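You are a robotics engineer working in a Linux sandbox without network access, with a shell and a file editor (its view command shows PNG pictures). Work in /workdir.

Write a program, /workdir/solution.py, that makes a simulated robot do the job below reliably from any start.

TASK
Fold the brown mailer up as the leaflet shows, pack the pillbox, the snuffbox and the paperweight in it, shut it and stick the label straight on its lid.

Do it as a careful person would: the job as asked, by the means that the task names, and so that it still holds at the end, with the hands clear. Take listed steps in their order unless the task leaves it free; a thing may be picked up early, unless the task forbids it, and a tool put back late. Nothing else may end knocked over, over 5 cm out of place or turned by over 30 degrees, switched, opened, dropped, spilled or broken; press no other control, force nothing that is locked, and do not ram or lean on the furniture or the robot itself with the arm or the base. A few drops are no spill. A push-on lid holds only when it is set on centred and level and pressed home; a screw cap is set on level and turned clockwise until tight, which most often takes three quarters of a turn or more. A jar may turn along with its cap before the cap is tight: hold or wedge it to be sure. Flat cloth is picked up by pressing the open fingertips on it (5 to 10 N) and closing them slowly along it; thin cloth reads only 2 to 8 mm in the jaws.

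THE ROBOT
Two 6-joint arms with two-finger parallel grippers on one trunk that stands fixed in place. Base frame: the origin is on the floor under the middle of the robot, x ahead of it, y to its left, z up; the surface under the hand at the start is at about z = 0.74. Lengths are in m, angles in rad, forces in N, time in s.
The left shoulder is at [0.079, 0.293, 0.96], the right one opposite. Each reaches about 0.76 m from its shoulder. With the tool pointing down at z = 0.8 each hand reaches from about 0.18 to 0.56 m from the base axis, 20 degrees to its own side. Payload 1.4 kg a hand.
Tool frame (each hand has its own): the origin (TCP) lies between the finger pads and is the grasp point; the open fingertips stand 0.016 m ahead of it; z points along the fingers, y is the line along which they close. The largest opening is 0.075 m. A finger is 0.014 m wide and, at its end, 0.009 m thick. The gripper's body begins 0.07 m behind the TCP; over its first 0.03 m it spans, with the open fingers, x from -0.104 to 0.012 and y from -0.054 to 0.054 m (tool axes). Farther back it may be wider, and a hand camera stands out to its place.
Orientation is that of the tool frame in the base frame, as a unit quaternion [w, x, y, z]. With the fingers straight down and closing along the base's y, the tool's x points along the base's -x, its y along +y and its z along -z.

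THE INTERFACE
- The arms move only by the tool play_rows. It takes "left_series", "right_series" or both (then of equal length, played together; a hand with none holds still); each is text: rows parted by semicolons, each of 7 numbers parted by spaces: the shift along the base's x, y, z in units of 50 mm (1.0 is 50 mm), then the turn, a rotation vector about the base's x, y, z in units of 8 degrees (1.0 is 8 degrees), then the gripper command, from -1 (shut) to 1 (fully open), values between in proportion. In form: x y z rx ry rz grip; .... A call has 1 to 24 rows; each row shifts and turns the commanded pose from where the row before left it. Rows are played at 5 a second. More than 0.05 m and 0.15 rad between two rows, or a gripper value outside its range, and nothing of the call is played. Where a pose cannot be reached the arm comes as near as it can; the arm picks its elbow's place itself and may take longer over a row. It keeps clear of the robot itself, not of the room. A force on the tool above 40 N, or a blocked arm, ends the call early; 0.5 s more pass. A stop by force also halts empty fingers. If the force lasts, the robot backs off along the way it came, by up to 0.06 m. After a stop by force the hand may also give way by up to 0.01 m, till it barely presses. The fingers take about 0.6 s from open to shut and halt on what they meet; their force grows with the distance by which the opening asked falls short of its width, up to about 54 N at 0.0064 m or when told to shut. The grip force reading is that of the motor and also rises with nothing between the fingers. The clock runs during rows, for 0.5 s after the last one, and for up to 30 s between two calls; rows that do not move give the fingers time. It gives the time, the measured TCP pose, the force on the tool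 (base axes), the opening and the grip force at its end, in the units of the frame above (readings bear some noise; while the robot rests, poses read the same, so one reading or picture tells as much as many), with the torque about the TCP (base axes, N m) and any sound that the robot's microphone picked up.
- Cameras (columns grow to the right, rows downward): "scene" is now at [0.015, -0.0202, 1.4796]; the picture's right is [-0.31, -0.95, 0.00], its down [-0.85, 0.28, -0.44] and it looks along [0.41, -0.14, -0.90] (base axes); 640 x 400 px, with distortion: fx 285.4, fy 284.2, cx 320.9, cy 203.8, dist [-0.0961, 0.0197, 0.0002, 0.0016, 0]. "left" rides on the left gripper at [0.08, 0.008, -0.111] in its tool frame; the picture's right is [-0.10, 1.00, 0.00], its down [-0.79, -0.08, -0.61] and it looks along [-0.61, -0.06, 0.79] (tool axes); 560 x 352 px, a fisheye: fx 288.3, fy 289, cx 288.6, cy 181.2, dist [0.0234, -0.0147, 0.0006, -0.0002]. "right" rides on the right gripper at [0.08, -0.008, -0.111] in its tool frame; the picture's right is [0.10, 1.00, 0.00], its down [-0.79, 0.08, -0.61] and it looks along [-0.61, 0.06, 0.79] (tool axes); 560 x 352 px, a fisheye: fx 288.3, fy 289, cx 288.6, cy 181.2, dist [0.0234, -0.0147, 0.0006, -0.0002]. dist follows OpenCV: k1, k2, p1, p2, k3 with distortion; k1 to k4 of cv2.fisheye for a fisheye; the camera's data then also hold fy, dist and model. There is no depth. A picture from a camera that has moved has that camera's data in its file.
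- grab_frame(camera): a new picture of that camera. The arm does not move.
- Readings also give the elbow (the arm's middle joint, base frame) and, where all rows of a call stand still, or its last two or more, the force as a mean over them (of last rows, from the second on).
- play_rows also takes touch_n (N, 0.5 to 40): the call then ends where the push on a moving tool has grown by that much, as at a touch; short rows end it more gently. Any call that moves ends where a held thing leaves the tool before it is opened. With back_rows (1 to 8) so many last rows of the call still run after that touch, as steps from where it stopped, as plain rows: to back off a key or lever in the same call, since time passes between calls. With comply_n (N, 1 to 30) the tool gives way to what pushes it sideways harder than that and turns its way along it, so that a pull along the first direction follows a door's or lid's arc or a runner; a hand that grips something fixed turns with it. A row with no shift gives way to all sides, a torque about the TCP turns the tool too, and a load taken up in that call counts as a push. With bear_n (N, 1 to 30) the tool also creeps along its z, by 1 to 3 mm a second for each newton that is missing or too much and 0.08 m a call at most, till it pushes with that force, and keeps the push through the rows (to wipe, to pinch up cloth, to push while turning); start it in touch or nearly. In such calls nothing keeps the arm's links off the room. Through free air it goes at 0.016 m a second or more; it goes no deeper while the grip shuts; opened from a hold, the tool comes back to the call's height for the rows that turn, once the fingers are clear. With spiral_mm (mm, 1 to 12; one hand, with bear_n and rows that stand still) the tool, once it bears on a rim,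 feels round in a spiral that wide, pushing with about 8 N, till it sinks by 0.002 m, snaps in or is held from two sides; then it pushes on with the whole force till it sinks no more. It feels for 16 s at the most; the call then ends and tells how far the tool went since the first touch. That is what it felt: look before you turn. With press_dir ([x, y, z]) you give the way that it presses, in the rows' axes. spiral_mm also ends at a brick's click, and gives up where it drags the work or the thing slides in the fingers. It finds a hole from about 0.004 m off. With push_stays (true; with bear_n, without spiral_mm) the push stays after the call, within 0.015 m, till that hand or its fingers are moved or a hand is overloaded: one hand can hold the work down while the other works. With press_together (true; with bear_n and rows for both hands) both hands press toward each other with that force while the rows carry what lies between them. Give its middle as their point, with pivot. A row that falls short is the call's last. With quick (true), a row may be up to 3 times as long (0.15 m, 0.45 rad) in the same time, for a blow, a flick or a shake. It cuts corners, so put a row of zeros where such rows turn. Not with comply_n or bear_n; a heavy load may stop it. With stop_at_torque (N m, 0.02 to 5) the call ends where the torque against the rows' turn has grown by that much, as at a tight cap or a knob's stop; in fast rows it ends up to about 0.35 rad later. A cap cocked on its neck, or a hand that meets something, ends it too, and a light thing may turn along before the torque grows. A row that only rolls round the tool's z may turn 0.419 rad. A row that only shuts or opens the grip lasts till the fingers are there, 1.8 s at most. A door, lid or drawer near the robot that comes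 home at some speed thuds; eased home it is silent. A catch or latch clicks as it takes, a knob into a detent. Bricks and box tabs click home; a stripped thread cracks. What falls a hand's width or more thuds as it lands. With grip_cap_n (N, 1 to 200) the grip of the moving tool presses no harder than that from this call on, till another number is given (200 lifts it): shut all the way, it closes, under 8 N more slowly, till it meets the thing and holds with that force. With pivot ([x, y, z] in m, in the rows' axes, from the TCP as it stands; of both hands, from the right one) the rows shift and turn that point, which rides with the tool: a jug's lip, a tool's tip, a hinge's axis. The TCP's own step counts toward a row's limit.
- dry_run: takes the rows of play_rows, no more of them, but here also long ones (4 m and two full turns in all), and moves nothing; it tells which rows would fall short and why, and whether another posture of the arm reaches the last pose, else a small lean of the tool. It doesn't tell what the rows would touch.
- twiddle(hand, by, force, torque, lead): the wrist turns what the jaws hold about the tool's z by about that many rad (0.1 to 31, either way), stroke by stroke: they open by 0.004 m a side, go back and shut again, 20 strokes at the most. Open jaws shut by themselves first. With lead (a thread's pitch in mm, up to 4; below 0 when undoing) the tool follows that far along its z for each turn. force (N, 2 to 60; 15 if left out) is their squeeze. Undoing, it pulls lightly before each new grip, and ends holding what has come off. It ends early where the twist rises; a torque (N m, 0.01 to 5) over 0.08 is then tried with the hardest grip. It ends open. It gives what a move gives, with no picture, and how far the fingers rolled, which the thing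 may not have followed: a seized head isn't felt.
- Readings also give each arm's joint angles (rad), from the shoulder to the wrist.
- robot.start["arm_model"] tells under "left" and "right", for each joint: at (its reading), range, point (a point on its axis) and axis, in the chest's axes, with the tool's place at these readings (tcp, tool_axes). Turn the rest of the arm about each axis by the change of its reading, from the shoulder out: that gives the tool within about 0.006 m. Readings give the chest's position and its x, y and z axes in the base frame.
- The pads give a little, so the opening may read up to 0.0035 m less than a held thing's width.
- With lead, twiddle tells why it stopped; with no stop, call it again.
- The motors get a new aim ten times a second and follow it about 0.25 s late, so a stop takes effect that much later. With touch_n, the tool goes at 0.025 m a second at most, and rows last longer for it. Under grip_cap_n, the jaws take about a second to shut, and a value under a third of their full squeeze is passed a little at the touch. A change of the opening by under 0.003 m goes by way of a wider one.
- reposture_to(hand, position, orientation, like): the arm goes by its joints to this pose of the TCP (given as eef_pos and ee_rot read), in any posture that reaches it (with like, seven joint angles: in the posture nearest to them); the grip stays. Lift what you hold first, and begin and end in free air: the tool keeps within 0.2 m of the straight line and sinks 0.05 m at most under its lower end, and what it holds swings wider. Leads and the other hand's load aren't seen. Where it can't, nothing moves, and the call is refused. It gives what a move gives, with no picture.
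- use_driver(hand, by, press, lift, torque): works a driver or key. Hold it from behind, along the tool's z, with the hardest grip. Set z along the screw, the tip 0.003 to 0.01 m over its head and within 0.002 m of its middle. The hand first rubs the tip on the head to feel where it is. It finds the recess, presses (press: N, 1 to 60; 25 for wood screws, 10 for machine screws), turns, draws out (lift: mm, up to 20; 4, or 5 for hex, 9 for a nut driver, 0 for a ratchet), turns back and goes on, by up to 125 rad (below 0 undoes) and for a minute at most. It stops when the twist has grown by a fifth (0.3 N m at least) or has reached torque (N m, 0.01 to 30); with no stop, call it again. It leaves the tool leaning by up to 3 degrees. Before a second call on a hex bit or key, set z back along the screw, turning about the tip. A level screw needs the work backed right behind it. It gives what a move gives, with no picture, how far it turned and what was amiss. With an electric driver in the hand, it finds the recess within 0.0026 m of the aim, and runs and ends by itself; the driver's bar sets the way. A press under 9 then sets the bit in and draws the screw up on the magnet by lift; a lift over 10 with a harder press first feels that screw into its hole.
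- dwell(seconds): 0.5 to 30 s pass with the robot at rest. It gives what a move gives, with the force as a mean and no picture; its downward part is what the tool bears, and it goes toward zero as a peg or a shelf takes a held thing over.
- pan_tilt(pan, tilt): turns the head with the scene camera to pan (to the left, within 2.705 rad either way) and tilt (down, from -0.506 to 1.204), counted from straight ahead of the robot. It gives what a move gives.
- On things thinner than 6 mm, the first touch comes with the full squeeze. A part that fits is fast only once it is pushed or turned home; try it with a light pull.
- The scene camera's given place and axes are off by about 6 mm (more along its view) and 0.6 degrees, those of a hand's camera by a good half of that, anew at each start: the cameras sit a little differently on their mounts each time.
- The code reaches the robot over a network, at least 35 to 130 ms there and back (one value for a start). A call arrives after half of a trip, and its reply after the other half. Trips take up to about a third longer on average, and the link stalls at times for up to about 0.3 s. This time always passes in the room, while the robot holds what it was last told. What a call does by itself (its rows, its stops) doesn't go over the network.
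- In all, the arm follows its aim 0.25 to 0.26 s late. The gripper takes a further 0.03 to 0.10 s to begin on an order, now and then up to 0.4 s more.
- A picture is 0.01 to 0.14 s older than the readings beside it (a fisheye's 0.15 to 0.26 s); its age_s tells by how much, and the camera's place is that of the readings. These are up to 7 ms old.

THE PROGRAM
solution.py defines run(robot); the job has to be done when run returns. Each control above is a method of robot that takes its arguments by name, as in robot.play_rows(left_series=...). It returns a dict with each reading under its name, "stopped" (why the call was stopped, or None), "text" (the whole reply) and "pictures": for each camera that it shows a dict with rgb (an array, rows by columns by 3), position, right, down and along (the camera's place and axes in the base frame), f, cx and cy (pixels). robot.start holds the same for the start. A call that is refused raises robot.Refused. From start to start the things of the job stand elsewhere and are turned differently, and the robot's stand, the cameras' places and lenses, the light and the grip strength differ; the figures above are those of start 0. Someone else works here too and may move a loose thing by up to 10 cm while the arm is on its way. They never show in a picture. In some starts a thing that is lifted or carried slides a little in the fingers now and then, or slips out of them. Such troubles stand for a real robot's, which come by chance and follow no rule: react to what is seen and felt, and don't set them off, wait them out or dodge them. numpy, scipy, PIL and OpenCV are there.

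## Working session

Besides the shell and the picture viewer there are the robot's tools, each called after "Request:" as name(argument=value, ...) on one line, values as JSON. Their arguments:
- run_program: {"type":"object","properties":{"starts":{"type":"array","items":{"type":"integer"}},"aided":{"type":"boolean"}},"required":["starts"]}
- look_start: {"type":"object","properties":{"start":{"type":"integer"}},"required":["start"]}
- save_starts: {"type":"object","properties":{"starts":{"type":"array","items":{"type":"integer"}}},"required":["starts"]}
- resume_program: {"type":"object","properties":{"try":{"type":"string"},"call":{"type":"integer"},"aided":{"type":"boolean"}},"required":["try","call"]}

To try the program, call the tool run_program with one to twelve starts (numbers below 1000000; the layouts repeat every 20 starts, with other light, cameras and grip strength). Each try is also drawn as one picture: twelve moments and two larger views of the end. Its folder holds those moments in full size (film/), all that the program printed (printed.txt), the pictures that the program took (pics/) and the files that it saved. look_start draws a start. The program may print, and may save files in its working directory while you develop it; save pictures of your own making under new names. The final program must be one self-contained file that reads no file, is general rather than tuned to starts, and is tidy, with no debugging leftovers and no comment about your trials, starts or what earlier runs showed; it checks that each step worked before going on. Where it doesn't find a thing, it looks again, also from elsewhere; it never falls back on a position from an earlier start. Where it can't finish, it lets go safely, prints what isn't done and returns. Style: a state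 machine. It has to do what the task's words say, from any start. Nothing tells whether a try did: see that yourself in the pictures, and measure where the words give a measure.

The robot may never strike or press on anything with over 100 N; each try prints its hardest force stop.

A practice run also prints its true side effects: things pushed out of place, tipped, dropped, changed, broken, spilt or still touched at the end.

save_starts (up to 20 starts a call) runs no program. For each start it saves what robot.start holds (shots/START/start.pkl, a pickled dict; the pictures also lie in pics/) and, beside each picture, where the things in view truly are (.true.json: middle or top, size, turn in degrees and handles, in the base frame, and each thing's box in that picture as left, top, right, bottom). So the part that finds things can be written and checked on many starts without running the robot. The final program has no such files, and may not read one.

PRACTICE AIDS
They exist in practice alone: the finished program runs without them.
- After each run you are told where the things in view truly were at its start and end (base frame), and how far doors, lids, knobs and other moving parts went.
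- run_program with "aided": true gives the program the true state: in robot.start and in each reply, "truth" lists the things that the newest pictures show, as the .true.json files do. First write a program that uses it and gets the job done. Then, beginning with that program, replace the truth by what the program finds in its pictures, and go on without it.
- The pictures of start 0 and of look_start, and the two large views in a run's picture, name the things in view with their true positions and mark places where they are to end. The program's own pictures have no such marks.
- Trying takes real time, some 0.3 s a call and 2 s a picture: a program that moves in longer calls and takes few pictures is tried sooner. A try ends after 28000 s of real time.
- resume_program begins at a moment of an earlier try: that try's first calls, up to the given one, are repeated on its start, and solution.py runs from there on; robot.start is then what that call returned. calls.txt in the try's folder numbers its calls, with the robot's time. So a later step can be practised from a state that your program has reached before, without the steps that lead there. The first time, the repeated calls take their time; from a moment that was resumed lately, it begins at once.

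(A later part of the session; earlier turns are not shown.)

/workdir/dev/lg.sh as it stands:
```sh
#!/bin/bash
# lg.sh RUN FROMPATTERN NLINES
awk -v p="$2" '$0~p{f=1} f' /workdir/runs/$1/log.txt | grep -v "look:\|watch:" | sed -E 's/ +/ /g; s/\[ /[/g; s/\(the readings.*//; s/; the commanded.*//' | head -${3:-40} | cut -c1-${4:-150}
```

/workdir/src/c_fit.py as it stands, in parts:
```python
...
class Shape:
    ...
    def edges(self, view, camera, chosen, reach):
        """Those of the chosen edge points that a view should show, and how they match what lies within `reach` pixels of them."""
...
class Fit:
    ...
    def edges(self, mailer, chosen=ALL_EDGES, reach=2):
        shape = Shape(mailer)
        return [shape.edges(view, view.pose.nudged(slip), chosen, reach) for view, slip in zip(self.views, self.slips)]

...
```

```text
truly, at the start (base frame, m): brown mailer middle [0.344, 0.06, 0.741], turned -75.0 degrees; pillbox middle [0.632, 0.274, 0.751], turned 78.0 degrees; brown mailer inside top [0.348, 0.061, 0.743], turned -75.0 degrees; snuffbox middle [0.359, 0.376, 0.751], turned 16.0 degrees; paperweight middle [0.433, 0.281, 0.751], turned -127.0 degrees; label middle [0.403, -0.24, 0.815], turned -123.0 degrees; brown mailer right front ear middle [0.299, -0.073, 0.741], turned to -0.0 degrees (shut 90.0, open 0.0); brown mailer front wall middle [0.268, 0.04, 0.741], turned to 0.0 degrees (shut 90.0, open 0.0); brown mailer right outer wall middle [0.376, -0.062, 0.741], turned to -0.0 degrees (shut 90.0, open 0.0); brown mailer right wall top middle [0.384, -0.092, 0.741], turned to -0.0 degrees (shut 90.0, open 0.0); brown mailer right inner wall middle [0.392, -0.121, 0.741], turned to 0.0 degrees (shut 90.0, open 0.0); brown mailer left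 wall top middle [0.304, 0.212, 0.741], turned to -0.0 degrees (shut 90.0, open 0.0); brown mailer left inner wall middle [0.296, 0.241, 0.741], turned to -0.0 degrees (shut 90.0, open 0.0); brown mailer left outer wall middle [0.312, 0.182, 0.741], turned to -0.0 degrees (shut 90.0, open 0.0); brown mailer left front ear middle [0.239, 0.154, 0.741], turned to -0.0 degrees (shut 90.0, open 0.0); brown mailer right back ear middle [0.449, -0.034, 0.741], turned to 0.0 degrees (shut 90.0, open 0.0)
truly, at the end (base frame, m): brown mailer middle [0.421, -0.012, 0.741], turned -62.0 degrees; pillbox middle [0.456, -0.062, 0.754], turned 123.0 degrees; label middle [0.438, -0.034, 0.805], turned -65.0 degrees; brown mailer left wall top middle [0.376, 0.073, 0.797], turned to 83.7 degrees (shut 90.0, open 0.0); brown mailer left lid wing middle [0.378, 0.064, 0.784], turned to 88.6 degrees (shut 90.0, open 0.0); brown mailer right wall top middle [0.465, -0.096, 0.797], turned to 80.2 degrees (shut 90.0, open 0.0); brown mailer left outer wall middle [0.375, 0.075, 0.769], turned to 89.5 degrees (shut 90.0, open 0.0); label feeder middle [0.442, -0.264, 0.777], turned -123.0 degrees; brown mailer right lid wing middle [0.459, -0.091, 0.784], turned to 88.6 degrees (shut 90.0, open 0.0); brown mailer tuck flap middle [0.378, -0.034, 0.787], turned to 97.8 degrees (shut 90.0, open 0.0); brown mailer right outer wall middle [0.466, -0.099, 0.769], turned to 89.6 degrees (shut 90.0, open 0.0); brown mailer lid middle [0.421, -0.011, 0.804], turned to 80.0 degrees (shut 90.0, open 0.0); brown mailer front wall middle [0.375, -0.036, 0.769], turned to 88.8 degrees (shut 90.0, open 0.0); leaflet middle [0.714, -0.025, 0.873], turned -92.0 degrees
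truly, parts that move: brown mailer right front ear turns from 90 (shut) to 0 (open) degrees: -0 at the start, -25.4 to 142.6 on the way, 89.4 at the end; brown mailer front wall turns from 90 (shut) to 0 (open) degrees: 0 at the start, 0 to 147.3 on the way, 88.8 at the end; brown mailer right outer wall turns from 90 (shut) to 0 (open) degrees: -0 at the start, -0.1 to 90.7 on the way, 89.6 at the end; brown mailer right wall top turns from 90 (shut) to 0 (open) degrees: -0 at the start, -0.5 to 93.6 on the way, 80.2 at the end; brown mailer right inner wall turns from 90 (shut) to 0 (open) degrees: 0 at the start, 0 to 110.3 on the way, 99 at the end; brown mailer left wall top turns from 90 (shut) to 0 (open) degrees: -0 at the start, -0.9 to 93.9 on the way, 83.7 at the end; brown mailer left inner wall turns from 90 (shut) to 0 (open) degrees: -0 at the start, -0 to 110.5 on the way, 95.5 at the end; brown mailer left outer wall turns from 90 (shut) to 0 (open) degrees: -0 at the start, -0.1 to 90.7 on the way, 89.5 at the end
FAILURE check_parcel could not keep the lid shut
end t=1183 cpu=115 F=89 B=91 lid=80 tuck=98 Lw=89 Rw=89 | (420.7 -11.8 27.7)

start 151: the program ran to its end; ended at 1027 s after 519 calls; force stops 0; side effects: none; picture: runs/095_start151/film.png
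truly, at the start (base frame, m): brown mailer middle [0.383, -0.094, 0.741], turned -122.0 degrees; pillbox middle [0.321, 0.127, 0.751], turned -168.0 degrees; brown mailer inside top [0.386, -0.096, 0.743], turned -122.0 degrees; snuffbox middle [0.396, 0.172, 0.751], turned 95.0 degrees; paperweight middle [0.553, 0.097, 0.751], turned 103.0 degrees; label middle [0.454, -0.501, 0.815], turned -68.0 degrees; brown mailer right outer wall middle [0.316, -0.201, 0.741], turned to -0.0 degrees (shut 90.0, open 0.0); brown mailer right wall top middle [0.299, -0.227, 0.741], turned to -0.0 degrees (shut 90.0, open 0.0); brown mailer right inner wall middle [0.283, -0.252, 0.741], turned to 0.0 degrees (shut 90.0, open 0.0); brown mailer right back ear middle [0.386, -0.234, 0.741], turned to 0.0 degrees (shut 90.0, open 0.0); brown mailer right front ear middle [0.255, -0.152, 0.741], turned to -0.0 degrees (shut 90.0, open 0.0); brown mailer right lid wing middle [0.459, -0.268, 0.741], turned to 0.0 degrees (shut 90.0, open 0.0); brown mailer back wall middle [0.45, -0.136, 0.741], turned to -0.0 degrees (shut 90.0, open 0.0); brown mailer front wall middle [0.316, -0.052, 0.741], turned to 0.0 degrees (shut 90.0, open 0.0); brown mailer lid middle [0.515, -0.177, 0.741], turned to -0.0 degrees (shut 90.0, open 0.0); brown mailer tuck flap middle [0.578, -0.216, 0.741], turned to -0.0 degrees (shut 90.0, open 0.0)
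truly, at the end (base frame, m): label middle [0.427, -0.028, 0.796], turned -61.0 degrees; label feeder middle [0.496, -0.483, 0.777], turned -67.0 degrees; brown mailer left wall top middle [0.364, 0.074, 0.797], turned to 81.5 degrees (shut 90.0, open 0.0); brown mailer left outer wall middle [0.362, 0.077, 0.769], turned to 89.5 degrees (shut 90.0, open 0.0); brown mailer left inner wall middle [0.366, 0.071, 0.771], turned to 97.7 degrees (shut 90.0, open 0.0); brown mailer left lid wing middle [0.368, 0.067, 0.774], turned to 88.9 degrees (shut 90.0, open 0.0); brown mailer right wall top middle [0.457, -0.092, 0.797], turned to 82.9 degrees (shut 90.0, open 0.0); brown mailer right outer wall middle [0.459, -0.095, 0.769], turned to 89.5 degrees (shut 90.0, open 0.0); brown mailer right inner wall middle [0.456, -0.089, 0.771], turned to 96.3 degrees (shut 90.0, open 0.0)
truly, parts that move: brown mailer right outer wall turns from 90 (shut) to 0 (open) degrees: -0 at the start, -0 to 90.5 on the way, 89.5 at the end; brown mailer right wall top turns from 90 (shut) to 0 (open) degrees: -0 at the start, -0.5 to 98.1 on the way, 82.9 at the end; brown mailer right inner wall turns from 90 (shut) to 0 (open) degrees: 0 at the start, 0 to 109.5 on the way, 96.3 at the end; brown mailer right back ear turns from 90 (shut) to 0 (open) degrees: 0 at the start, -52.3 to 153 on the way, 89.4 at the end; brown mailer right front ear turns from 90 (shut) to 0 (open) degrees: -0 at the start, -27.8 to 150.8 on the way, 89.4 at the end; brown mailer right lid wing turns from 90 (shut) to 0 (open) degrees: 0 at the start, -0.7 to 141.4 on the way, 88.9 at the end; brown mailer back wall turns from 90 (shut) to 0 (open) degrees: -0 at the start, -0 to 152.9 on the way, 91.4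 at the end; brown mailer front wall turns from 90 (shut) to 0 (open) degrees: 0 at the start, 0 to 148.5 on the way, 89 at the end
end t=1026 cpu=105 F=89 B=91 lid=91 tuck=88 Lw=89 Rw=89 | (410.7 -9.0 29.3)

start 152: the program ran to its end; ended at 1050 s after 530 calls; force stops 0; side effects: none; picture: runs/095_start152/film.png
truly, at the start (base frame, m): brown mailer middle [0.285, 0.063, 0.741], turned -117.0 degrees; pillbox middle [0.279, 0.43, 0.751], turned 85.0 degrees; brown mailer inside top [0.289, 0.061, 0.743], turned -117.0 degrees; snuffbox middle [0.295, 0.307, 0.751], turned -13.0 degrees; paperweight middle [0.383, 0.391, 0.751], turned -144.0 degrees; label middle [0.251, -0.25, 0.815], turned -125.0 degrees; brown mailer right outer wall middle [0.228, -0.049, 0.741], turned to -0.0 degrees (shut 90.0, open 0.0); brown mailer back wall middle [0.356, 0.027, 0.741], turned to -0.0 degrees (shut 90.0, open 0.0); brown mailer right back ear middle [0.301, -0.076, 0.741], turned to 0.0 degrees (shut 90.0, open 0.0); brown mailer front wall middle [0.215, 0.099, 0.741], turned to 0.0 degrees (shut 90.0, open 0.0); brown mailer right wall top middle [0.214, -0.076, 0.741], turned to -0.0 degrees (shut 90.0, open 0.0); brown mailer right front ear middle [0.163, -0.006, 0.741], turned to -0.0 degrees (shut 90.0, open 0.0); brown mailer right inner wall middle [0.2, -0.103, 0.741], turned to 0.0 degrees (shut 90.0, open 0.0); brown mailer lid middle [0.425, -0.008, 0.741], turned to -0.0 degrees (shut 90.0, open 0.0); brown mailer right lid wing middle [0.376, -0.103, 0.741], turned to 0.0 degrees (shut 90.0, open 0.0); brown mailer left outer wall middle [0.343, 0.175, 0.741], turned to -0.0 degrees (shut 90.0, open 0.0)
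truly, at the end (base frame, m): label middle [0.451, -0.361, 0.74], turned -167.0 degrees; label feeder middle [0.288, -0.276, 0.777], turned -125.0 degrees; brown mailer left wall top middle [0.375, 0.081, 0.797], turned to 82.1 degrees (shut 90.0, open 0.0); brown mailer left outer wall middle [0.373, 0.084, 0.769], turned to 89.5 degrees (shut 90.0, open 0.0); brown mailer left inner wall middle [0.377, 0.077, 0.771], turned to 97.1 degrees (shut 90.0, open 0.0); brown mailer left lid wing middle [0.38, 0.074, 0.774], turned to 88.9 degrees (shut 90.0, open 0.0); brown mailer right wall top middle [0.471, -0.084, 0.797], turned to 81.9 degrees (shut 90.0, open 0.0); brown mailer right outer wall middle [0.472, -0.087, 0.769], turned to 89.5 degrees (shut 90.0, open 0.0); brown mailer right inner wall middle [0.469, -0.081, 0.771], turned to 97.2 degrees (shut 90.0, open 0.0)
truly, parts that move: brown mailer right outer wall turns from 90 (shut) to 0 (open) degrees: -0 at the start, -0 to 90.5 on the way, 89.5 at the end; brown mailer back wall turns from 90 (shut) to 0 (open) degrees: -0 at the start, -0 to 151.6 on the way, 91 at the end; brown mailer right back ear turns from 90 (shut) to 0 (open) degrees: 0 at the start, -47.1 to 150.4 on the way, 89.4 at the end; brown mailer front wall turns from 90 (shut) to 0 (open) degrees: 0 at the start, 0 to 147.8 on the way, 89.5 at the end; brown mailer right wall top turns from 90 (shut) to 0 (open) degrees: -0 at the start, -0.5 to 99.5 on the way, 81.9 at the end; brown mailer right front ear turns from 90 (shut) to 0 (open) degrees: -0 at the start, -27.1 to 148.7 on the way, 89.4 at the end; brown mailer right inner wall turns from 90 (shut) to 0 (open) degrees: 0 at the start, 0 to 110 on the way, 97.2 at the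 end; brown mailer lid turns from 90 (shut) to 0 (open) degrees: -0 at the start, -1.8 to 91.7 on the way, 91.6 at the end
FAILURE take_label could not take the label
end t=1050 cpu=102 F=90 B=91 lid=92 tuck=88 Lw=89 Rw=89 | (422.9 -1.7 30.1)

start 153: the program ran to its end; ended at 1072 s after 520 calls; force stops 0; side effects: none; picture: runs/095_start153/film.png
truly, at the start (base frame, m): brown mailer middle [0.31, 0.014, 0.741], turned -106.0 degrees; pillbox middle [0.23, 0.329, 0.751], turned -107.0 degrees; brown mailer inside top [0.314, 0.013, 0.743], turned -106.0 degrees; snuffbox middle [0.422, 0.371, 0.751], turned -162.0 degrees; paperweight middle [0.48, 0.26, 0.751], turned -49.0 degrees; label middle [0.393, -0.31, 0.815], turned -72.0 degrees; brown mailer right outer wall middle [0.276, -0.108, 0.741], turned to -0.0 degrees (shut 90.0, open 0.0); brown mailer right front ear middle [0.204, -0.078, 0.741], turned to -0.0 degrees (shut 90.0, open 0.0); brown mailer left inner wall middle [0.361, 0.194, 0.741], turned to -0.0 degrees (shut 90.0, open 0.0); brown mailer right wall top middle [0.268, -0.137, 0.741], turned to -0.0 degrees (shut 90.0, open 0.0); brown mailer front wall middle [0.235, 0.035, 0.741], turned to 0.0 degrees (shut 90.0, open 0.0); brown mailer right back ear middle [0.353, -0.12, 0.741], turned to 0.0 degrees (shut 90.0, open 0.0); brown mailer left wall top middle [0.353, 0.165, 0.741], turned to -0.0 degrees (shut 90.0, open 0.0); brown mailer back wall middle [0.387, -0.008, 0.741], turned to -0.0 degrees (shut 90.0, open 0.0); brown mailer right inner wall middle [0.26, -0.166, 0.741], turned to 0.0 degrees (shut 90.0, open 0.0); brown mailer left outer wall middle [0.345, 0.135, 0.741], turned to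 -0.0 degrees (shut 90.0, open 0.0)
truly, at the end (base frame, m): label middle [0.429, -0.017, 0.796], turned -61.0 degrees; label feeder middle [0.436, -0.296, 0.777], turned -72.0 degrees; brown mailer left wall top middle [0.369, 0.087, 0.797], turned to 82.2 degrees (shut 90.0, open 0.0); brown mailer left outer wall middle [0.367, 0.09, 0.769], turned to 89.5 degrees (shut 90.0, open 0.0); brown mailer left inner wall middle [0.371, 0.083, 0.771], turned to 96.9 degrees (shut 90.0, open 0.0); brown mailer left lid wing middle [0.373, 0.08, 0.774], turned to 88.9 degrees (shut 90.0, open 0.0); brown mailer right wall top middle [0.461, -0.08, 0.797], turned to 82.0 degrees (shut 90.0, open 0.0); brown mailer right outer wall middle [0.463, -0.083, 0.769], turned to 89.5 degrees (shut 90.0, open 0.0); brown mailer right inner wall middle [0.459, -0.077, 0.771], turned to 97.2 degrees (shut 90.0, open 0.0)
truly, parts that move: brown mailer right outer wall turns from 90 (shut) to 0 (open) degrees: -0 at the start, -0 to 90.5 on the way, 89.5 at the end; brown mailer right front ear turns from 90 (shut) to 0 (open) degrees: -0 at the start, -27.8 to 150.5 on the way, 89.4 at the end; brown mailer left inner wall turns from 90 (shut) to 0 (open) degrees: -0 at the start, -0 to 107.2 on the way, 96.9 at the end; brown mailer right wall top turns from 90 (shut) to 0 (open) degrees: -0 at the start, -0.4 to 99.3 on the way, 82 at the end; brown mailer front wall turns from 90 (shut) to 0 (open) degrees: 0 at the start, 0 to 148.5 on the way, 89 at the end; brown mailer right back ear turns from 90 (shut) to 0 (open) degrees: 0 at the start, -41.9 to 151.2 on the way, 89.4 at the end; brown mailer left wall top turns from 90 (shut) to 0 (open) degrees: -0 at the start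, -0.8 to 99.4 on the way, 82.2 at the end; brown mailer back wall turns from 90 (shut) to 0 (open) degrees: -0 at the start, -0 to 150.5 on the way, 91.4 at the end
end t=1071 cpu=104 F=89 B=91 lid=91 tuck=88 Lw=89 Rw=89 | (415.0 3.3 28.9)

start 158: the program ran to its end; ended at 1100 s after 532 calls; force stops 3, the hardest at 40 N; side effects: none; picture: runs/095_start158/film.png
truly, at the start (base frame, m): brown mailer middle [0.366, 0.024, 0.741], turned -88.0 degrees; pillbox middle [0.281, 0.282, 0.751], turned 143.0 degrees; brown mailer inside top [0.37, 0.024, 0.743], turned -88.0 degrees; snuffbox middle [0.4, 0.284, 0.751], turned 130.0 degrees; paperweight middle [0.48, 0.285, 0.751], turned 120.0 degrees; label middle [0.505, -0.415, 0.815], turned -120.0 degrees; brown mailer right front ear middle [0.293, -0.097, 0.741], turned to -0.0 degrees (shut 90.0, open 0.0); brown mailer left inner wall middle [0.358, 0.21, 0.741], turned to -0.0 degrees (shut 90.0, open 0.0); brown mailer right outer wall middle [0.371, -0.102, 0.741], turned to -0.0 degrees (shut 90.0, open 0.0); brown mailer left wall top middle [0.36, 0.18, 0.741], turned to -0.0 degrees (shut 90.0, open 0.0); brown mailer right wall top middle [0.373, -0.133, 0.741], turned to -0.0 degrees (shut 90.0, open 0.0); brown mailer left outer wall middle [0.361, 0.15, 0.741], turned to -0.0 degrees (shut 90.0, open 0.0); brown mailer right inner wall middle [0.374, -0.163, 0.741], turned to 0.0 degrees (shut 90.0, open 0.0); brown mailer left front ear middle [0.284, 0.138, 0.741], turned to -0.0 degrees (shut 90.0, open 0.0); brown mailer front wall middle [0.287, 0.02, 0.741], turned to 0.0 degrees (shut 90.0, open 0.0); brown mailer right back ear middle [0.448, -0.09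, 0.741], turned to 0.0 degrees (shut 90.0, open 0.0)
truly, at the end (base frame, m): label middle [0.437, -0.023, 0.796], turned -61.0 degrees; label feeder middle [0.545, -0.438, 0.777], turned -120.0 degrees; brown mailer left wall top middle [0.371, 0.079, 0.797], turned to 84.0 degrees (shut 90.0, open 0.0); brown mailer left outer wall middle [0.369, 0.082, 0.769], turned to 89.5 degrees (shut 90.0, open 0.0); brown mailer left inner wall middle [0.373, 0.075, 0.771], turned to 95.2 degrees (shut 90.0, open 0.0); brown mailer left lid wing middle [0.379, 0.075, 0.774], turned to 88.9 degrees (shut 90.0, open 0.0); brown mailer left front ear middle [0.343, 0.062, 0.77], turned to 89.4 degrees (shut 90.0, open 0.0); brown mailer right front ear middle [0.439, -0.102, 0.77], turned to 89.4 degrees (shut 90.0, open 0.0); brown mailer right wall top middle [0.467, -0.086, 0.797], turned to 84.2 degrees (shut 90.0, open 0.0); brown mailer right outer wall middle [0.469, -0.088, 0.769], turned to 89.5 degrees (shut 90.0, open 0.0); brown mailer right inner wall middle [0.465, -0.082, 0.771], turned to 95.0 degrees (shut 90.0, open 0.0)
truly, parts that move: brown mailer right front ear turns from 90 (shut) to 0 (open) degrees: -0 at the start, -23.1 to 151.2 on the way, 89.4 at the end; brown mailer left inner wall turns from 90 (shut) to 0 (open) degrees: -0 at the start, -0 to 109.4 on the way, 95.2 at the end; brown mailer right outer wall turns from 90 (shut) to 0 (open) degrees: -0 at the start, -0 to 90.6 on the way, 89.5 at the end; brown mailer left wall top turns from 90 (shut) to 0 (open) degrees: -0 at the start, -0.8 to 99.3 on the way, 84 at the end; brown mailer right wall top turns from 90 (shut) to 0 (open) degrees: -0 at the start, -0.4 to 99.3 on the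 way, 84.2 at the end; brown mailer left outer wall turns from 90 (shut) to 0 (open) degrees: -0 at the start, -0.1 to 90.5 on the way, 89.5 at the end; brown mailer right inner wall turns from 90 (shut) to 0 (open) degrees: 0 at the start, 0 to 109.6 on the way, 95 at the end; brown mailer left front ear turns from 90 (shut) to 0 (open) degrees: -0 at the start, -23.1 to 156.7 on the way, 89.4 at the end
end t=1100 cpu=107 F=83 B=87 lid=96 tuck=83 Lw=89 Rw=89 | (419.0 -3.3 30.3)

start 159: the program ran to its end; ended at 1024 s after 504 calls; force stops 2, the hardest at 40 N; side effects: none; picture: runs/095_start159/film.png
truly, at the start (base frame, m): brown mailer middle [0.318, -0.082, 0.741], turned -81.0 degrees; pillbox middle [0.286, 0.268, 0.751], turned -89.0 degrees; brown mailer inside top [0.322, -0.081, 0.743], turned -81.0 degrees; snuffbox middle [0.509, 0.176, 0.751], turned -7.0 degrees; paperweight middle [0.353, 0.28, 0.751], turned 43.0 degrees; label middle [0.326, -0.406, 0.815], turned -80.0 degrees; brown mailer right outer wall middle [0.337, -0.206, 0.741], turned to -0.0 degrees (shut 90.0, open 0.0); brown mailer front wall middle [0.24, -0.094, 0.741], turned to 0.0 degrees (shut 90.0, open 0.0); brown mailer right front ear middle [0.259, -0.21, 0.741], turned to -0.0 degrees (shut 90.0, open 0.0); brown mailer right wall top middle [0.342, -0.237, 0.741], turned to -0.0 degrees (shut 90.0, open 0.0); brown mailer left inner wall middle [0.289, 0.103, 0.741], turned to -0.0 degrees (shut 90.0, open 0.0); brown mailer back wall middle [0.396, -0.07, 0.741], turned to -0.0 degrees (shut 90.0, open 0.0); brown mailer right back ear middle [0.413, -0.186, 0.741], turned to 0.0 degrees (shut 90.0, open 0.0); brown mailer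 left wall top middle [0.294, 0.073, 0.741], turned to -0.0 degrees (shut 90.0, open 0.0); brown mailer right inner wall middle [0.347, -0.267, 0.741], turned to 0.0 degrees (shut 90.0, open 0.0); brown mailer left back ear middle [0.377, 0.046, 0.741], turned to 0.0 degrees (shut 90.0, open 0.0)
truly, at the end (base frame, m): label middle [0.435, -0.019, 0.796], turned -61.0 degrees; label feeder middle [0.371, -0.398, 0.777], turned -80.0 degrees; brown mailer left wall top middle [0.372, 0.085, 0.797], turned to 80.9 degrees (shut 90.0, open 0.0); brown mailer left outer wall middle [0.37, 0.088, 0.769], turned to 89.6 degrees (shut 90.0, open 0.0); brown mailer left inner wall middle [0.374, 0.082, 0.771], turned to 98.3 degrees (shut 90.0, open 0.0); brown mailer left lid wing middle [0.377, 0.079, 0.774], turned to 88.9 degrees (shut 90.0, open 0.0); brown mailer right wall top middle [0.466, -0.08, 0.797], turned to 81.8 degrees (shut 90.0, open 0.0); brown mailer right outer wall middle [0.468, -0.083, 0.769], turned to 89.5 degrees (shut 90.0, open 0.0); brown mailer right inner wall middle [0.465, -0.077, 0.771], turned to 97.4 degrees (shut 90.0, open 0.0)
truly, parts that move: brown mailer right outer wall turns from 90 (shut) to 0 (open) degrees: -0 at the start, -0 to 90.5 on the way, 89.5 at the end; brown mailer front wall turns from 90 (shut) to 0 (open) degrees: 0 at the start, 0 to 146.6 on the way, 89 at the end; brown mailer right front ear turns from 90 (shut) to 0 (open) degrees: -0 at the start, -23.2 to 151.7 on the way, 89.4 at the end; brown mailer right wall top turns from 90 (shut) to 0 (open) degrees: -0 at the start, -0.4 to 98 on the way, 81.8 at the end; brown mailer left inner wall turns from 90 (shut) to 0 (open) degrees: -0 at the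 start, -0 to 110.7 on the way, 98.3 at the end; brown mailer back wall turns from 90 (shut) to 0 (open) degrees: -0 at the start, -0 to 153.5 on the way, 91.4 at the end; brown mailer right back ear turns from 90 (shut) to 0 (open) degrees: 0 at the start, -54.3 to 148.8 on the way, 89.5 at the end; brown mailer left wall top turns from 90 (shut) to 0 (open) degrees: -0 at the start, -0.7 to 98.5 on the way, 80.9 at the end
end t=1023 cpu=102 F=89 B=91 lid=91 tuck=88 Lw=89 Rw=89 | (419.2 2.5 29.8)
```

```bash
cd /workdir
for d in runs/095_start*; do s=$(basename $d); echo "#### $s"; dev/lg.sh $s "== fold_tuck" 400 170 | awk '/== shut_lid/{print; exit} {print}' | grep -v "FELT\|fly:\|SEEN\|GAPE\|fold_tuck\|call [0-9]*\] stopped.*held\|wedge_tuck:11\|GLANCE" | sed -E 's/Lw=[0-9]+ Rw=[0-9]+//; s/LFe.*Ri=[0-9]+//' | uniq | cut -c1-112 | head -22; done
```

```text
#### 095_start140
 453 hold_down:7 l[-70 48 -1] d[10 0 4] g0 | F=88 B=87 lid=1 tuck=45  | (394.4 1.1 -1.5)
 455 wedge_tuck:12 r[34 6 130] d[-10 -1 6] g35 | F=88 B=88 lid=5 tuck=130  | (394.6 1.0 -1.4)
 456 lower_lid:12 r[-2 9 106] d[9 -4 13] g35 | F=88 B=91 lid=29 tuck=135  | (393.0 -1.1 -2.7)
 457 lower_lid:12 r[-22 11 82] d[7 -6 13] g35 | F=88 B=91 lid=53 tuck=135  | (390.3 -4.0 -5.2)
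 458 close_lid:11 l[-90 97 60] d[2 -2 2] g0 | F=88 B=91 lid=53 tuck=135  | (390.2 -3.8 -5.2)
 466 lower_lid:12 r[-33 8 67] d[1 -1 2] g35 | F=88 B=91 lid=68 tuck=128  | (390.9 -2.0 -6.6)
 471 seat_lid:5 r[-49 9 58] d[-2 -7 -1] g43 | F=87 B=91 lid=91 tuck=88  | (389.2 -1.6 -7.2)
 472 seat_lid:7 r[-48 4 45] d[7 -1 3] g27 | F=89 B=91 lid=92 tuck=88  | (393.6 -0.8 -7.2)
 474 seat_lid:9 r[-49 6 47] d[-3 -3 2] g46 | F=89 B=91 lid=92 tuck=88  | (394.1 -0.8 -7.3)
 475 close_lid:19 r[-53 5 185] d[1 -2 0] g74 | F=89 B=91 lid=92 tuck=88  | (394.1 -0.8 -7.3)
== shut_lid from call 452 t=966 real=1719: F=89 B=91 lid=92 tuck=88  | (394.1 -0.8 -7.2)
#### 095_start141
 446 hold_down:7 l[-64 50 1] d[4 -2 3] g0 | F=90 B=85 lid=1 tuck=46  | (386.9 48.0 3.5)
 448 wedge_tuck:12 r[38 6 134] d[-11 -1 3] g34 | F=90 B=86 lid=6 tuck=125  | (386.9 47.9 3.5)
 449 lower_lid:12 r[-5 8 107] d[11 -3 14] g35 | F=90 B=91 lid=33 tuck=129  | (385.9 46.9 3.2)
 450 lower_lid:12 r[-26 10 82] d[9 -5 15] g35 | F=90 B=91 lid=57 tuck=128  | (383.7 43.8 0.9) t1
 451 close_lid:11 l[-89 94 61] d[1 1 1] g0 | F=90 B=91 lid=58 tuck=127  | (383.8 43.4 0.6)
 459 lower_lid:12 r[-35 9 71] d[-1 -2 -1] g35 | F=89 B=91 lid=67 tuck=122  | (383.7 43.9 0.2)
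 464 seat_lid:5 r[-49 12 58] d[-3 -7 -1] g43 | F=82 B=91 lid=91 tuck=88  | (379.6 42.7 -0.3)
 465 seat_lid:7 r[-50 6 45] d[9 1 3] g27 | F=89 B=91 lid=92 tuck=88  | (382.2 43.4 -1.3)
 467 seat_lid:9 r[-53 7 47] d[1 -1 1] g46 | F=89 B=91 lid=92 tuck=88  | (382.9 43.6 -1.4)
 468 close_lid:19 r[-52 7 186] d[0 -1 -1] g74 | F=89 B=91 lid=92 tuck=88  | (382.9 43.6 -1.4)
== shut_lid from call 445 t=971 real=1675: F=89 B=91 lid=92 tuck=88  | (382.9 43.5 -1.3)
#### 095_start142
 487 hold_down:7 l[-64 52 -1] d[5 -4 4] g0 | F=89 B=87 lid=1 tuck=45  | (390.2 5.3 1.0)
 489 wedge_tuck:12 r[37 6 135] d[-13 -1 1] g35 | F=89 B=87 lid=6 tuck=123  | (390.3 5.2 0.9)
 490 lower_lid:12 r[-7 13 108] d[12 -8 14] g33 | F=89 B=91 lid=34 tuck=132  | (384.3 1.4 -1.6)
 491 lower_lid:12 r[-30 14 80] d[12 -9 18] g32 | F=89 B=91 lid=59 tuck=131  | (381.3 -2.1 -4.6)
 492 close_lid:11 l[-89 96 64] d[2 -1 -2] g0 | F=89 B=91 lid=61 tuck=129  | (379.7 -4.0 -5.2)
 497 lower_lid:12 r[-46 17 67] d[1 -6 3] g35 | F=85 B=91 lid=70 tuck=124  | (373.3 -7.8 -7.2)
 502 seat_lid:5 r[-65 20 58] d[0 -10 0] g42 | F=83 B=91 lid=91 tuck=88  | (368.7 -9.7 -8.4)
 503 seat_lid:7 r[-62 15 46] d[8 -3 2] g27 | F=89 B=91 lid=92 tuck=88  | (370.9 -8.7 -8.6)
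 505 seat_lid:9 r[-66 16 47] d[1 -5 1] g47 | F=89 B=91 lid=92 tuck=88  | (371.2 -8.7 -8.4)
 506 close_lid:19 r[-68 12 187] d[2 -2 -2] g75 | F=89 B=91 lid=92 tuck=88  | (371.2 -8.8 -8.4)
== shut_lid from call 486 t=989 real=1802: F=89 B=91 lid=92 tuck=88  | (371.3 -8.6 -8.5)
#### 095_start143
 446 hold_down:7 l[-64 50 0] d[5 -2 3] g0 | F=88 B=84 lid=1 tuck=46  | (407.0 13.9 -1.0)
 448 wedge_tuck:12 r[39 6 130] d[-12 -1 8] g38 | F=88 B=85 lid=5 tuck=129  | (407.0 13.8 -1.0)
 449 lower_lid:12 r[-6 14 98] d[12 -9 18] g34 | F=88 B=91 lid=35 tuck=137  | (402.9 9.9 -4.5)
 450 close_lid:11 l[-87 95 61] d[0 0 1] g0 | F=88 B=91 lid=36 tuck=136  | (402.8 9.1 -4.8)
 458 lower_lid:12 r[-32 12 67] d[-2 -5 0] g35 | F=89 B=91 lid=66 tuck=131  | (398.7 9.8 -7.0)
 463 seat_lid:5 r[-56 12 57] d[0 -8 1] g43 | F=87 B=91 lid=91 tuck=88  | (395.3 9.8 -7.7)
 464 seat_lid:7 r[-52 6 44] d[7 -2 4] g28 | F=89 B=91 lid=92 tuck=88  | (400.3 9.8 -8.6)
 466 seat_lid:9 r[-56 8 46] d[0 -5 3] g47 | F=89 B=91 lid=92 tuck=88  | (400.7 9.8 -8.7)
 467 close_lid:19 r[-57 4 185] d[1 -1 0] g74 | F=89 B=91 lid=92 tuck=88  | (400.7 9.8 -8.7)
== shut_lid from call 445 t=951 real=1674: F=89 B=91 lid=92 tuck=88  | (400.5 9.8 -8.6)
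#### 095_start145
 570 hold_down:7 l[-63 51 0] d[3 -3 3] g0 | F=89 B=83 lid=8 tuck=44  | (391.7 -10.3 -0.2)
 572 wedge_tuck:12 r[32 6 133] d[-10 -1 2] g34 | F=89 B=83 lid=20 tuck=121  | (392.0 -10.2 0.0)
 573 lower_lid:12 r[-6 6 112] d[12 -1 10] g35 | F=89 B=83 lid=34 tuck=121  | (391.7 -10.2 -0.2)
 574 lower_lid:12 r[-28 10 84] d[11 -5 14] g35 | F=89 B=83 lid=59 tuck=120  | (389.0 -14.0 -0.6)
 575 close_lid:11 l[-88 94 61] d[0 1 1] g0 | F=89 B=83 lid=59 tuck=120  | (389.0 -13.9 -0.6)
 583 lower_lid:12 r[-37 5 72] d[3 3 -3] g34 | F=89 B=91 lid=69 tuck=105  | (395.0 -10.4 -0.1)
 588 seat_lid:5 r[-47 12 59] d[1 -7 -1] g43 | F=86 B=91 lid=91 tuck=88  | (395.3 -10.9 0.3)
 589 seat_lid:7 r[-41 7 46] d[6 -2 2] g27 | F=90 B=89 lid=93 tuck=86  | (396.1 -10.4 0.1)
 591 seat_lid:9 r[-45 8 47] d[-1 -2 2] g46 | F=90 B=89 lid=93 tuck=86  | (396.3 -10.1 0.3)
 592 close_lid:19 r[-44 6 185] d[-2 -1 0] g74 | F=90 B=89 lid=93 tuck=86  | (396.3 -10.1 0.3)
== shut_lid from call 569 t=1157 real=2084: F=90 B=89 lid=93 tuck=86  | (396.5 -10.3 0.3)
#### 095_start148
 437 hold_down:7 l[-62 53 2] d[2 -5 2] g0 | F=89 B=84 lid=3 tuck=45  | (387.0 1.6 0.1)
 439 wedge_tuck:12 r[39 6 133] d[-12 -1 4] g33 | F=89 B=84 lid=9 tuck=129  | (387.1 1.6 0.1)
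 440 lower_lid:12 r[-7 10 105] d[14 -5 15] g35 | F=89 B=84 lid=33 tuck=132  | (384.8 -1.7 -2.0)
 441 lower_lid:12 r[-26 12 84] d[10 -7 13] g35 | F=89 B=84 lid=54 tuck=131  | (382.0 -4.0 -3.8)
 442 close_lid:11 l[-87 96 63] d[0 -1 -1] g0 | F=89 B=91 lid=54 tuck=131  | (382.1 -3.9 -4.2)
 450 lower_lid:12 r[-37 10 69] d[1 -3 1] g35 | F=89 B=91 lid=68 tuck=125  | (380.3 -4.8 -6.0)
 455 seat_lid:5 r[-54 12 59] d[-1 -7 -1] g43 | F=88 B=91 lid=91 tuck=88  | (379.1 -4.7 -6.5)
 456 seat_lid:7 r[-51 4 46] d[7 2 2] g27 | F=89 B=91 lid=92 tuck=88  | (382.7 -3.3 -7.2)
 458 seat_lid:9 r[-54 7 48] d[-1 -2 1] g47 | F=89 B=91 lid=92 tuck=88  | (382.6 -3.3 -7.0)
 459 close_lid:19 r[-55 5 185] d[1 0 0] g74 | F=89 B=91 lid=92 tuck=88  | (382.7 -3.3 -6.9)
== shut_lid from call 436 t=940 real=1642: F=89 B=91 lid=92 tuck=88  | (382.7 -3.5 -7.0)
#### 095_start149
 468 hold_down:7 l[-61 51 2] d[1 -3 2] g0 | F=89 B=85 lid=1 tuck=46  | (406.9 45.2 -0.6)
 470 wedge_tuck:12 r[42 9 129] d[-16 -4 8] g25 | F=89 B=88 lid=5 tuck=141  | (406.9 45.0 -0.7)
 471 lower_lid:12 r[10 15 101] d[2 -10 17] g35 | F=89 B=91 lid=19 tuck=138  | (403.0 42.1 -3.7)
 472 lower_lid:12 r[-10 15 86] d[0 -10 11] g35 | F=89 B=91 lid=42 tuck=138  | (400.2 41.0 -5.6) t2
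 473 close_lid:11 l[-85 95 62] d[-3 -1 0] g0 | F=89 B=91 lid=42 tuck=139  | (396.7 39.7 -6.3)
 478 lower_lid:12 r[-28 15 73] d[-6 -8 -1] g35 | F=89 B=91 lid=54 tuck=137  | (385.3 39.1 -8.9)
 479 lower_lid:12 r[-29 15 70] d[-5 -9 2] g36 | F=89 B=91 lid=56 tuck=136  | (385.3 39.1 -8.9)
 484 seat_lid:5 r[-59 5 56] d[-9 -3 1] g44 | F=89 B=91 lid=91 tuck=88  | (377.1 42.8 -11.3)
 485 seat_lid:7 r[-66 0 45] d[9 4 4] g27 | F=89 B=91 lid=91 tuck=91  | (382.4 48.9 -11.0)
 487 seat_lid:9 r[-67 6 45] d[-2 -4 3] g46 | F=89 B=91 lid=91 tuck=90  | (382.8 48.8 -11.2)
 488 close_lid:19 r[-69 4 183] d[0 -2 2] g75 | F=89 B=91 lid=91 tuck=88  | (382.9 48.8 -11.2)
== shut_lid from call 467 t=996 real=1811: F=89 B=91 lid=91 tuck=88  | (382.8 48.7 -11.1)
#### 095_start151
 451 hold_down:7 l[-64 51 1] d[4 -3 3] g0 | F=88 B=87 lid=2 tuck=45  | (390.4 -11.6 -0.9)
 453 wedge_tuck:12 r[38 6 133] d[-12 -1 3] g34 | F=88 B=87 lid=5 tuck=126  | (390.4 -11.6 -0.9)
 454 lower_lid:12 r[-3 7 108] d[9 -2 12] g35 | F=88 B=91 lid=30 tuck=131  | (389.6 -12.9 -1.0)
 455 lower_lid:12 r[-24 10 83] d[8 -5 14] g35 | F=88 B=91 lid=54 tuck=130  | (386.9 -16.1 -3.5)
 456 close_lid:11 l[-87 94 62] d[-1 1 0] g0 | F=88 B=91 lid=54 tuck=130  | (386.8 -16.0 -3.5)
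 464 lower_lid:12 r[-36 9 68] d[1 -2 2] g35 | F=88 B=91 lid=68 tuck=125  | (383.3 -17.0 -5.1)
 469 seat_lid:5 r[-52 12 58] d[-3 -6 -1] g44 | F=87 B=91 lid=91 tuck=88  | (381.7 -17.2 -5.6)
 470 seat_lid:7 r[-51 7 45] d[7 -1 3] g27 | F=89 B=91 lid=91 tuck=88  | (385.0 -16.6 -5.8)
 472 seat_lid:9 r[-54 8 47] d[-2 -3 2] g47 | F=89 B=91 lid=91 tuck=88  | (385.1 -16.1 -5.8)
 473 close_lid:19 r[-55 7 185] d[0 -2 0] g75 | F=89 B=91 lid=91 tuck=88  | (385.1 -16.1 -5.8)
== shut_lid from call 450 t=929 real=1680: F=89 B=91 lid=91 tuck=88  | (385.1 -16.1 -5.7)
#### 095_start152
 441 hold_down:7 l[-64 53 2] d[4 -5 1] g0 | F=89 B=85 lid=3 tuck=45  | (402.9 44.6 -0.7)
 443 wedge_tuck:12 r[37 6 132] d[-12 -1 4] g35 | F=89 B=85 lid=7 tuck=128  | (403.0 44.6 -0.6)
 444 lower_lid:12 r[-5 9 103] d[11 -4 16] g35 | F=89 B=85 lid=32 tuck=135  | (401.0 42.8 -2.4)
 448 lower_lid:12 l[-66 51 2] d[6 -3 1] g0 r[-22 12 84] d[7 -7 12] g35 | F=89 B=85 lid=52 tuck=133  | (399.3 39.
 448 lower_lid:12 r[-22 12 84] d[7 -7 12] g35 | F=89 B=85 lid=52 tuck=133  | (399.3 39.9 -6.0)
 449 close_lid:11 l[-87 97 61] d[-1 -2 1] g0 | F=89 B=91 lid=52 tuck=133  | (399.2 40.0 -5.9)
 457 lower_lid:12 r[-33 9 67] d[0 -2 2] g34 | F=89 B=91 lid=68 tuck=126  | (399.1 40.1 -6.9)
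 462 seat_lid:5 r[-48 10 58] d[-3 -6 -1] g43 | F=86 B=91 lid=91 tuck=88  | (397.8 40.3 -7.3)
 463 seat_lid:7 r[-47 6 45] d[8 0 4] g27 | F=90 B=91 lid=92 tuck=88  | (402.1 40.8 -7.5)
 465 seat_lid:9 r[-49 8 46] d[-2 -4 3] g47 | F=90 B=91 lid=92 tuck=88  | (402.1 40.7 -7.3)
 466 close_lid:19 r[-51 5 184] d[0 -1 1] g75 | F=90 B=91 lid=92 tuck=88  | (402.1 40.7 -7.3)
== shut_lid from call 440 t=956 real=1764: F=90 B=91 lid=92 tuck=88  | (402.2 40.7 -7.3)
#### 095_start153
 452 hold_down:7 l[-67 50 1] d[7 -2 3] g0 | F=89 B=85 lid=2 tuck=45  | (391.0 7.3 1.2)
 454 wedge_tuck:12 r[32 7 131] d[-7 -2 6] g32 | F=89 B=88 lid=9 tuck=129  | (390.9 7.1 1.2)
 455 lower_lid:12 r[-5 9 108] d[13 -4 12] g35 | F=89 B=91 lid=32 tuck=129  | (389.0 6.4 0.6)
 456 lower_lid:12 r[-26 12 84] d[11 -7 13] g35 | F=89 B=91 lid=55 tuck=128  | (386.0 3.8 -0.0)
 457 close_lid:11 l[-91 94 61] d[3 1 1] g0 | F=89 B=91 lid=55 tuck=128  | (386.0 3.9 -0.0)
 465 lower_lid:12 r[-33 10 68] d[0 -3 2] g34 | F=89 B=91 lid=68 tuck=125  | (387.3 4.9 0.3)
 470 seat_lid:5 r[-55 14 57] d[3 -7 1] g43 | F=83 B=91 lid=91 tuck=88  | (385.0 4.4 -0.6)
 471 seat_lid:7 r[-52 9 43] d[11 -2 5] g27 | F=89 B=91 lid=92 tuck=88  | (387.0 5.0 0.0)
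 473 seat_lid:9 r[-53 11 46] d[1 -5 3] g47 | F=89 B=91 lid=92 tuck=88  | (387.1 5.1 -0.0)
 474 close_lid:19 r[-52 7 184] d[0 0 1] g74 | F=89 B=91 lid=92 tuck=88  | (387.1 5.1 -0.0)
== shut_lid from call 451 t=973 real=1751: F=89 B=91 lid=92 tuck=88  | (387.1 5.1 0.0)
#### 095_start158
 429 hold_down:7 l[-63 48 2] d[3 0 2] g0 | F=88 B=86 lid=1 tuck=46  | (403.1 -4.7 -1.2)
 431 wedge_tuck:12 r[38 6 135] d[-12 -1 2] g34 | F=88 B=86 lid=6 tuck=124  | (403.1 -4.8 -1.2)
 432 lower_lid:12 r[-7 7 108] d[13 -2 13] g35 | F=88 B=91 lid=33 tuck=126  | (402.6 -6.0 -1.4)
 433 lower_lid:12 r[-28 11 81] d[10 -6 16] g35 | F=88 B=91 lid=57 tuck=125  | (400.0 -10.8 -4.0)
 437 close_lid:11 r[-30 10 81] d[12 -5 17] g35 l[-88 96 62] d[0 -1 0] g0 | F=88 B=91 lid=58 tuck=121  | (401.1 -
 437 close_lid:11 l[-88 96 62] d[0 -1 0] g0 | F=88 B=91 lid=58 tuck=121  | (401.1 -9.9 -4.4)
 445 lower_lid:12 r[-35 7 71] d[2 0 -1] g34 | F=88 B=91 lid=67 tuck=113  | (405.1 -6.7 -3.6)
 450 seat_lid:5 r[-37 11 57] d[-7 -7 1] g43 | F=83 B=89 lid=94 tuck=85  | (395.1 -10.0 -4.5)
 MOVED pillbox 22 mm [0.376, -0.067, 0.759] -144.0 10 call 451
 MOVED paperweight 22 mm [0.386, 0.054, 0.759] 111.0 10 call 451
 451 seat_lid:7 r[-43 5 49] d[10 -1 0] g26 | F=82 B=83 lid=100 tuck=85  | (399.7 -5.2 -5.5) t10
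 453 seat_lid:9 r[-41 8 48] d[-3 -4 1] g46 | F=82 B=82 lid=100 tuck=84  | (389.9 -8.5 -6.9) t2
 MOVED pillbox 22 mm [0.34, -0.07, 0.754] -152.0 0 call 454
 454 close_lid:19 r[-43 6 184] d[-1 -2 1] g75 | F=82 B=83 lid=85 tuck=86  | (376.0 -12.2 -13.3)
== shut_lid from call 428 t=918 real=1646: F=82 B=83 lid=85 tuck=86  | (376.0 -12.1 -13.4)
#### 095_start159
 431 hold_down:7 l[-65 50 1] d[5 -2 3] g0 | F=89 B=83 lid=4 tuck=46  | (400.3 3.2 0.2)
 433 wedge_tuck:12 r[39 7 133] d[-14 -2 4] g33 | F=89 B=84 lid=10 tuck=127  | (400.1 3.1 0.1)
 434 lower_lid:12 r[-7 9 105] d[14 -4 16] g35 | F=89 B=84 lid=34 tuck=130  | (398.7 1.9 -0.9)
 435 lower_lid:12 r[-25 13 79] d[9 -8 18] g35 | F=89 B=84 lid=58 tuck=130  | (396.9 -1.6 -2.7)
 436 close_lid:11 l[-87 94 62] d[-1 1 0] g0 | F=89 B=91 lid=58 tuck=130  | (396.9 -1.6 -2.7)
 444 lower_lid:12 r[-33 10 68] d[0 -3 3] g35 | F=89 B=91 lid=67 tuck=126  | (397.1 -0.9 -3.1)
 449 seat_lid:5 r[-52 11 57] d[2 -7 0] g43 | F=88 B=91 lid=91 tuck=88  | (393.6 -1.8 -3.9)
 450 seat_lid:7 r[-50 6 44] d[10 -1 5] g27 | F=90 B=91 lid=92 tuck=88  | (398.2 -0.3 -3.7)
 452 seat_lid:9 r[-53 7 46] d[2 -2 2] g46 | F=90 B=91 lid=92 tuck=88  | (398.8 -0.3 -3.9)
 453 close_lid:19 r[-50 5 184] d[-1 0 1] g74 | F=90 B=91 lid=92 tuck=88  | (398.8 -0.3 -3.9)
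== shut_lid from call 430 t=922 real=1624: F=90 B=91 lid=92 tuck=88  | (398.6 -0.4 -3.7)
```

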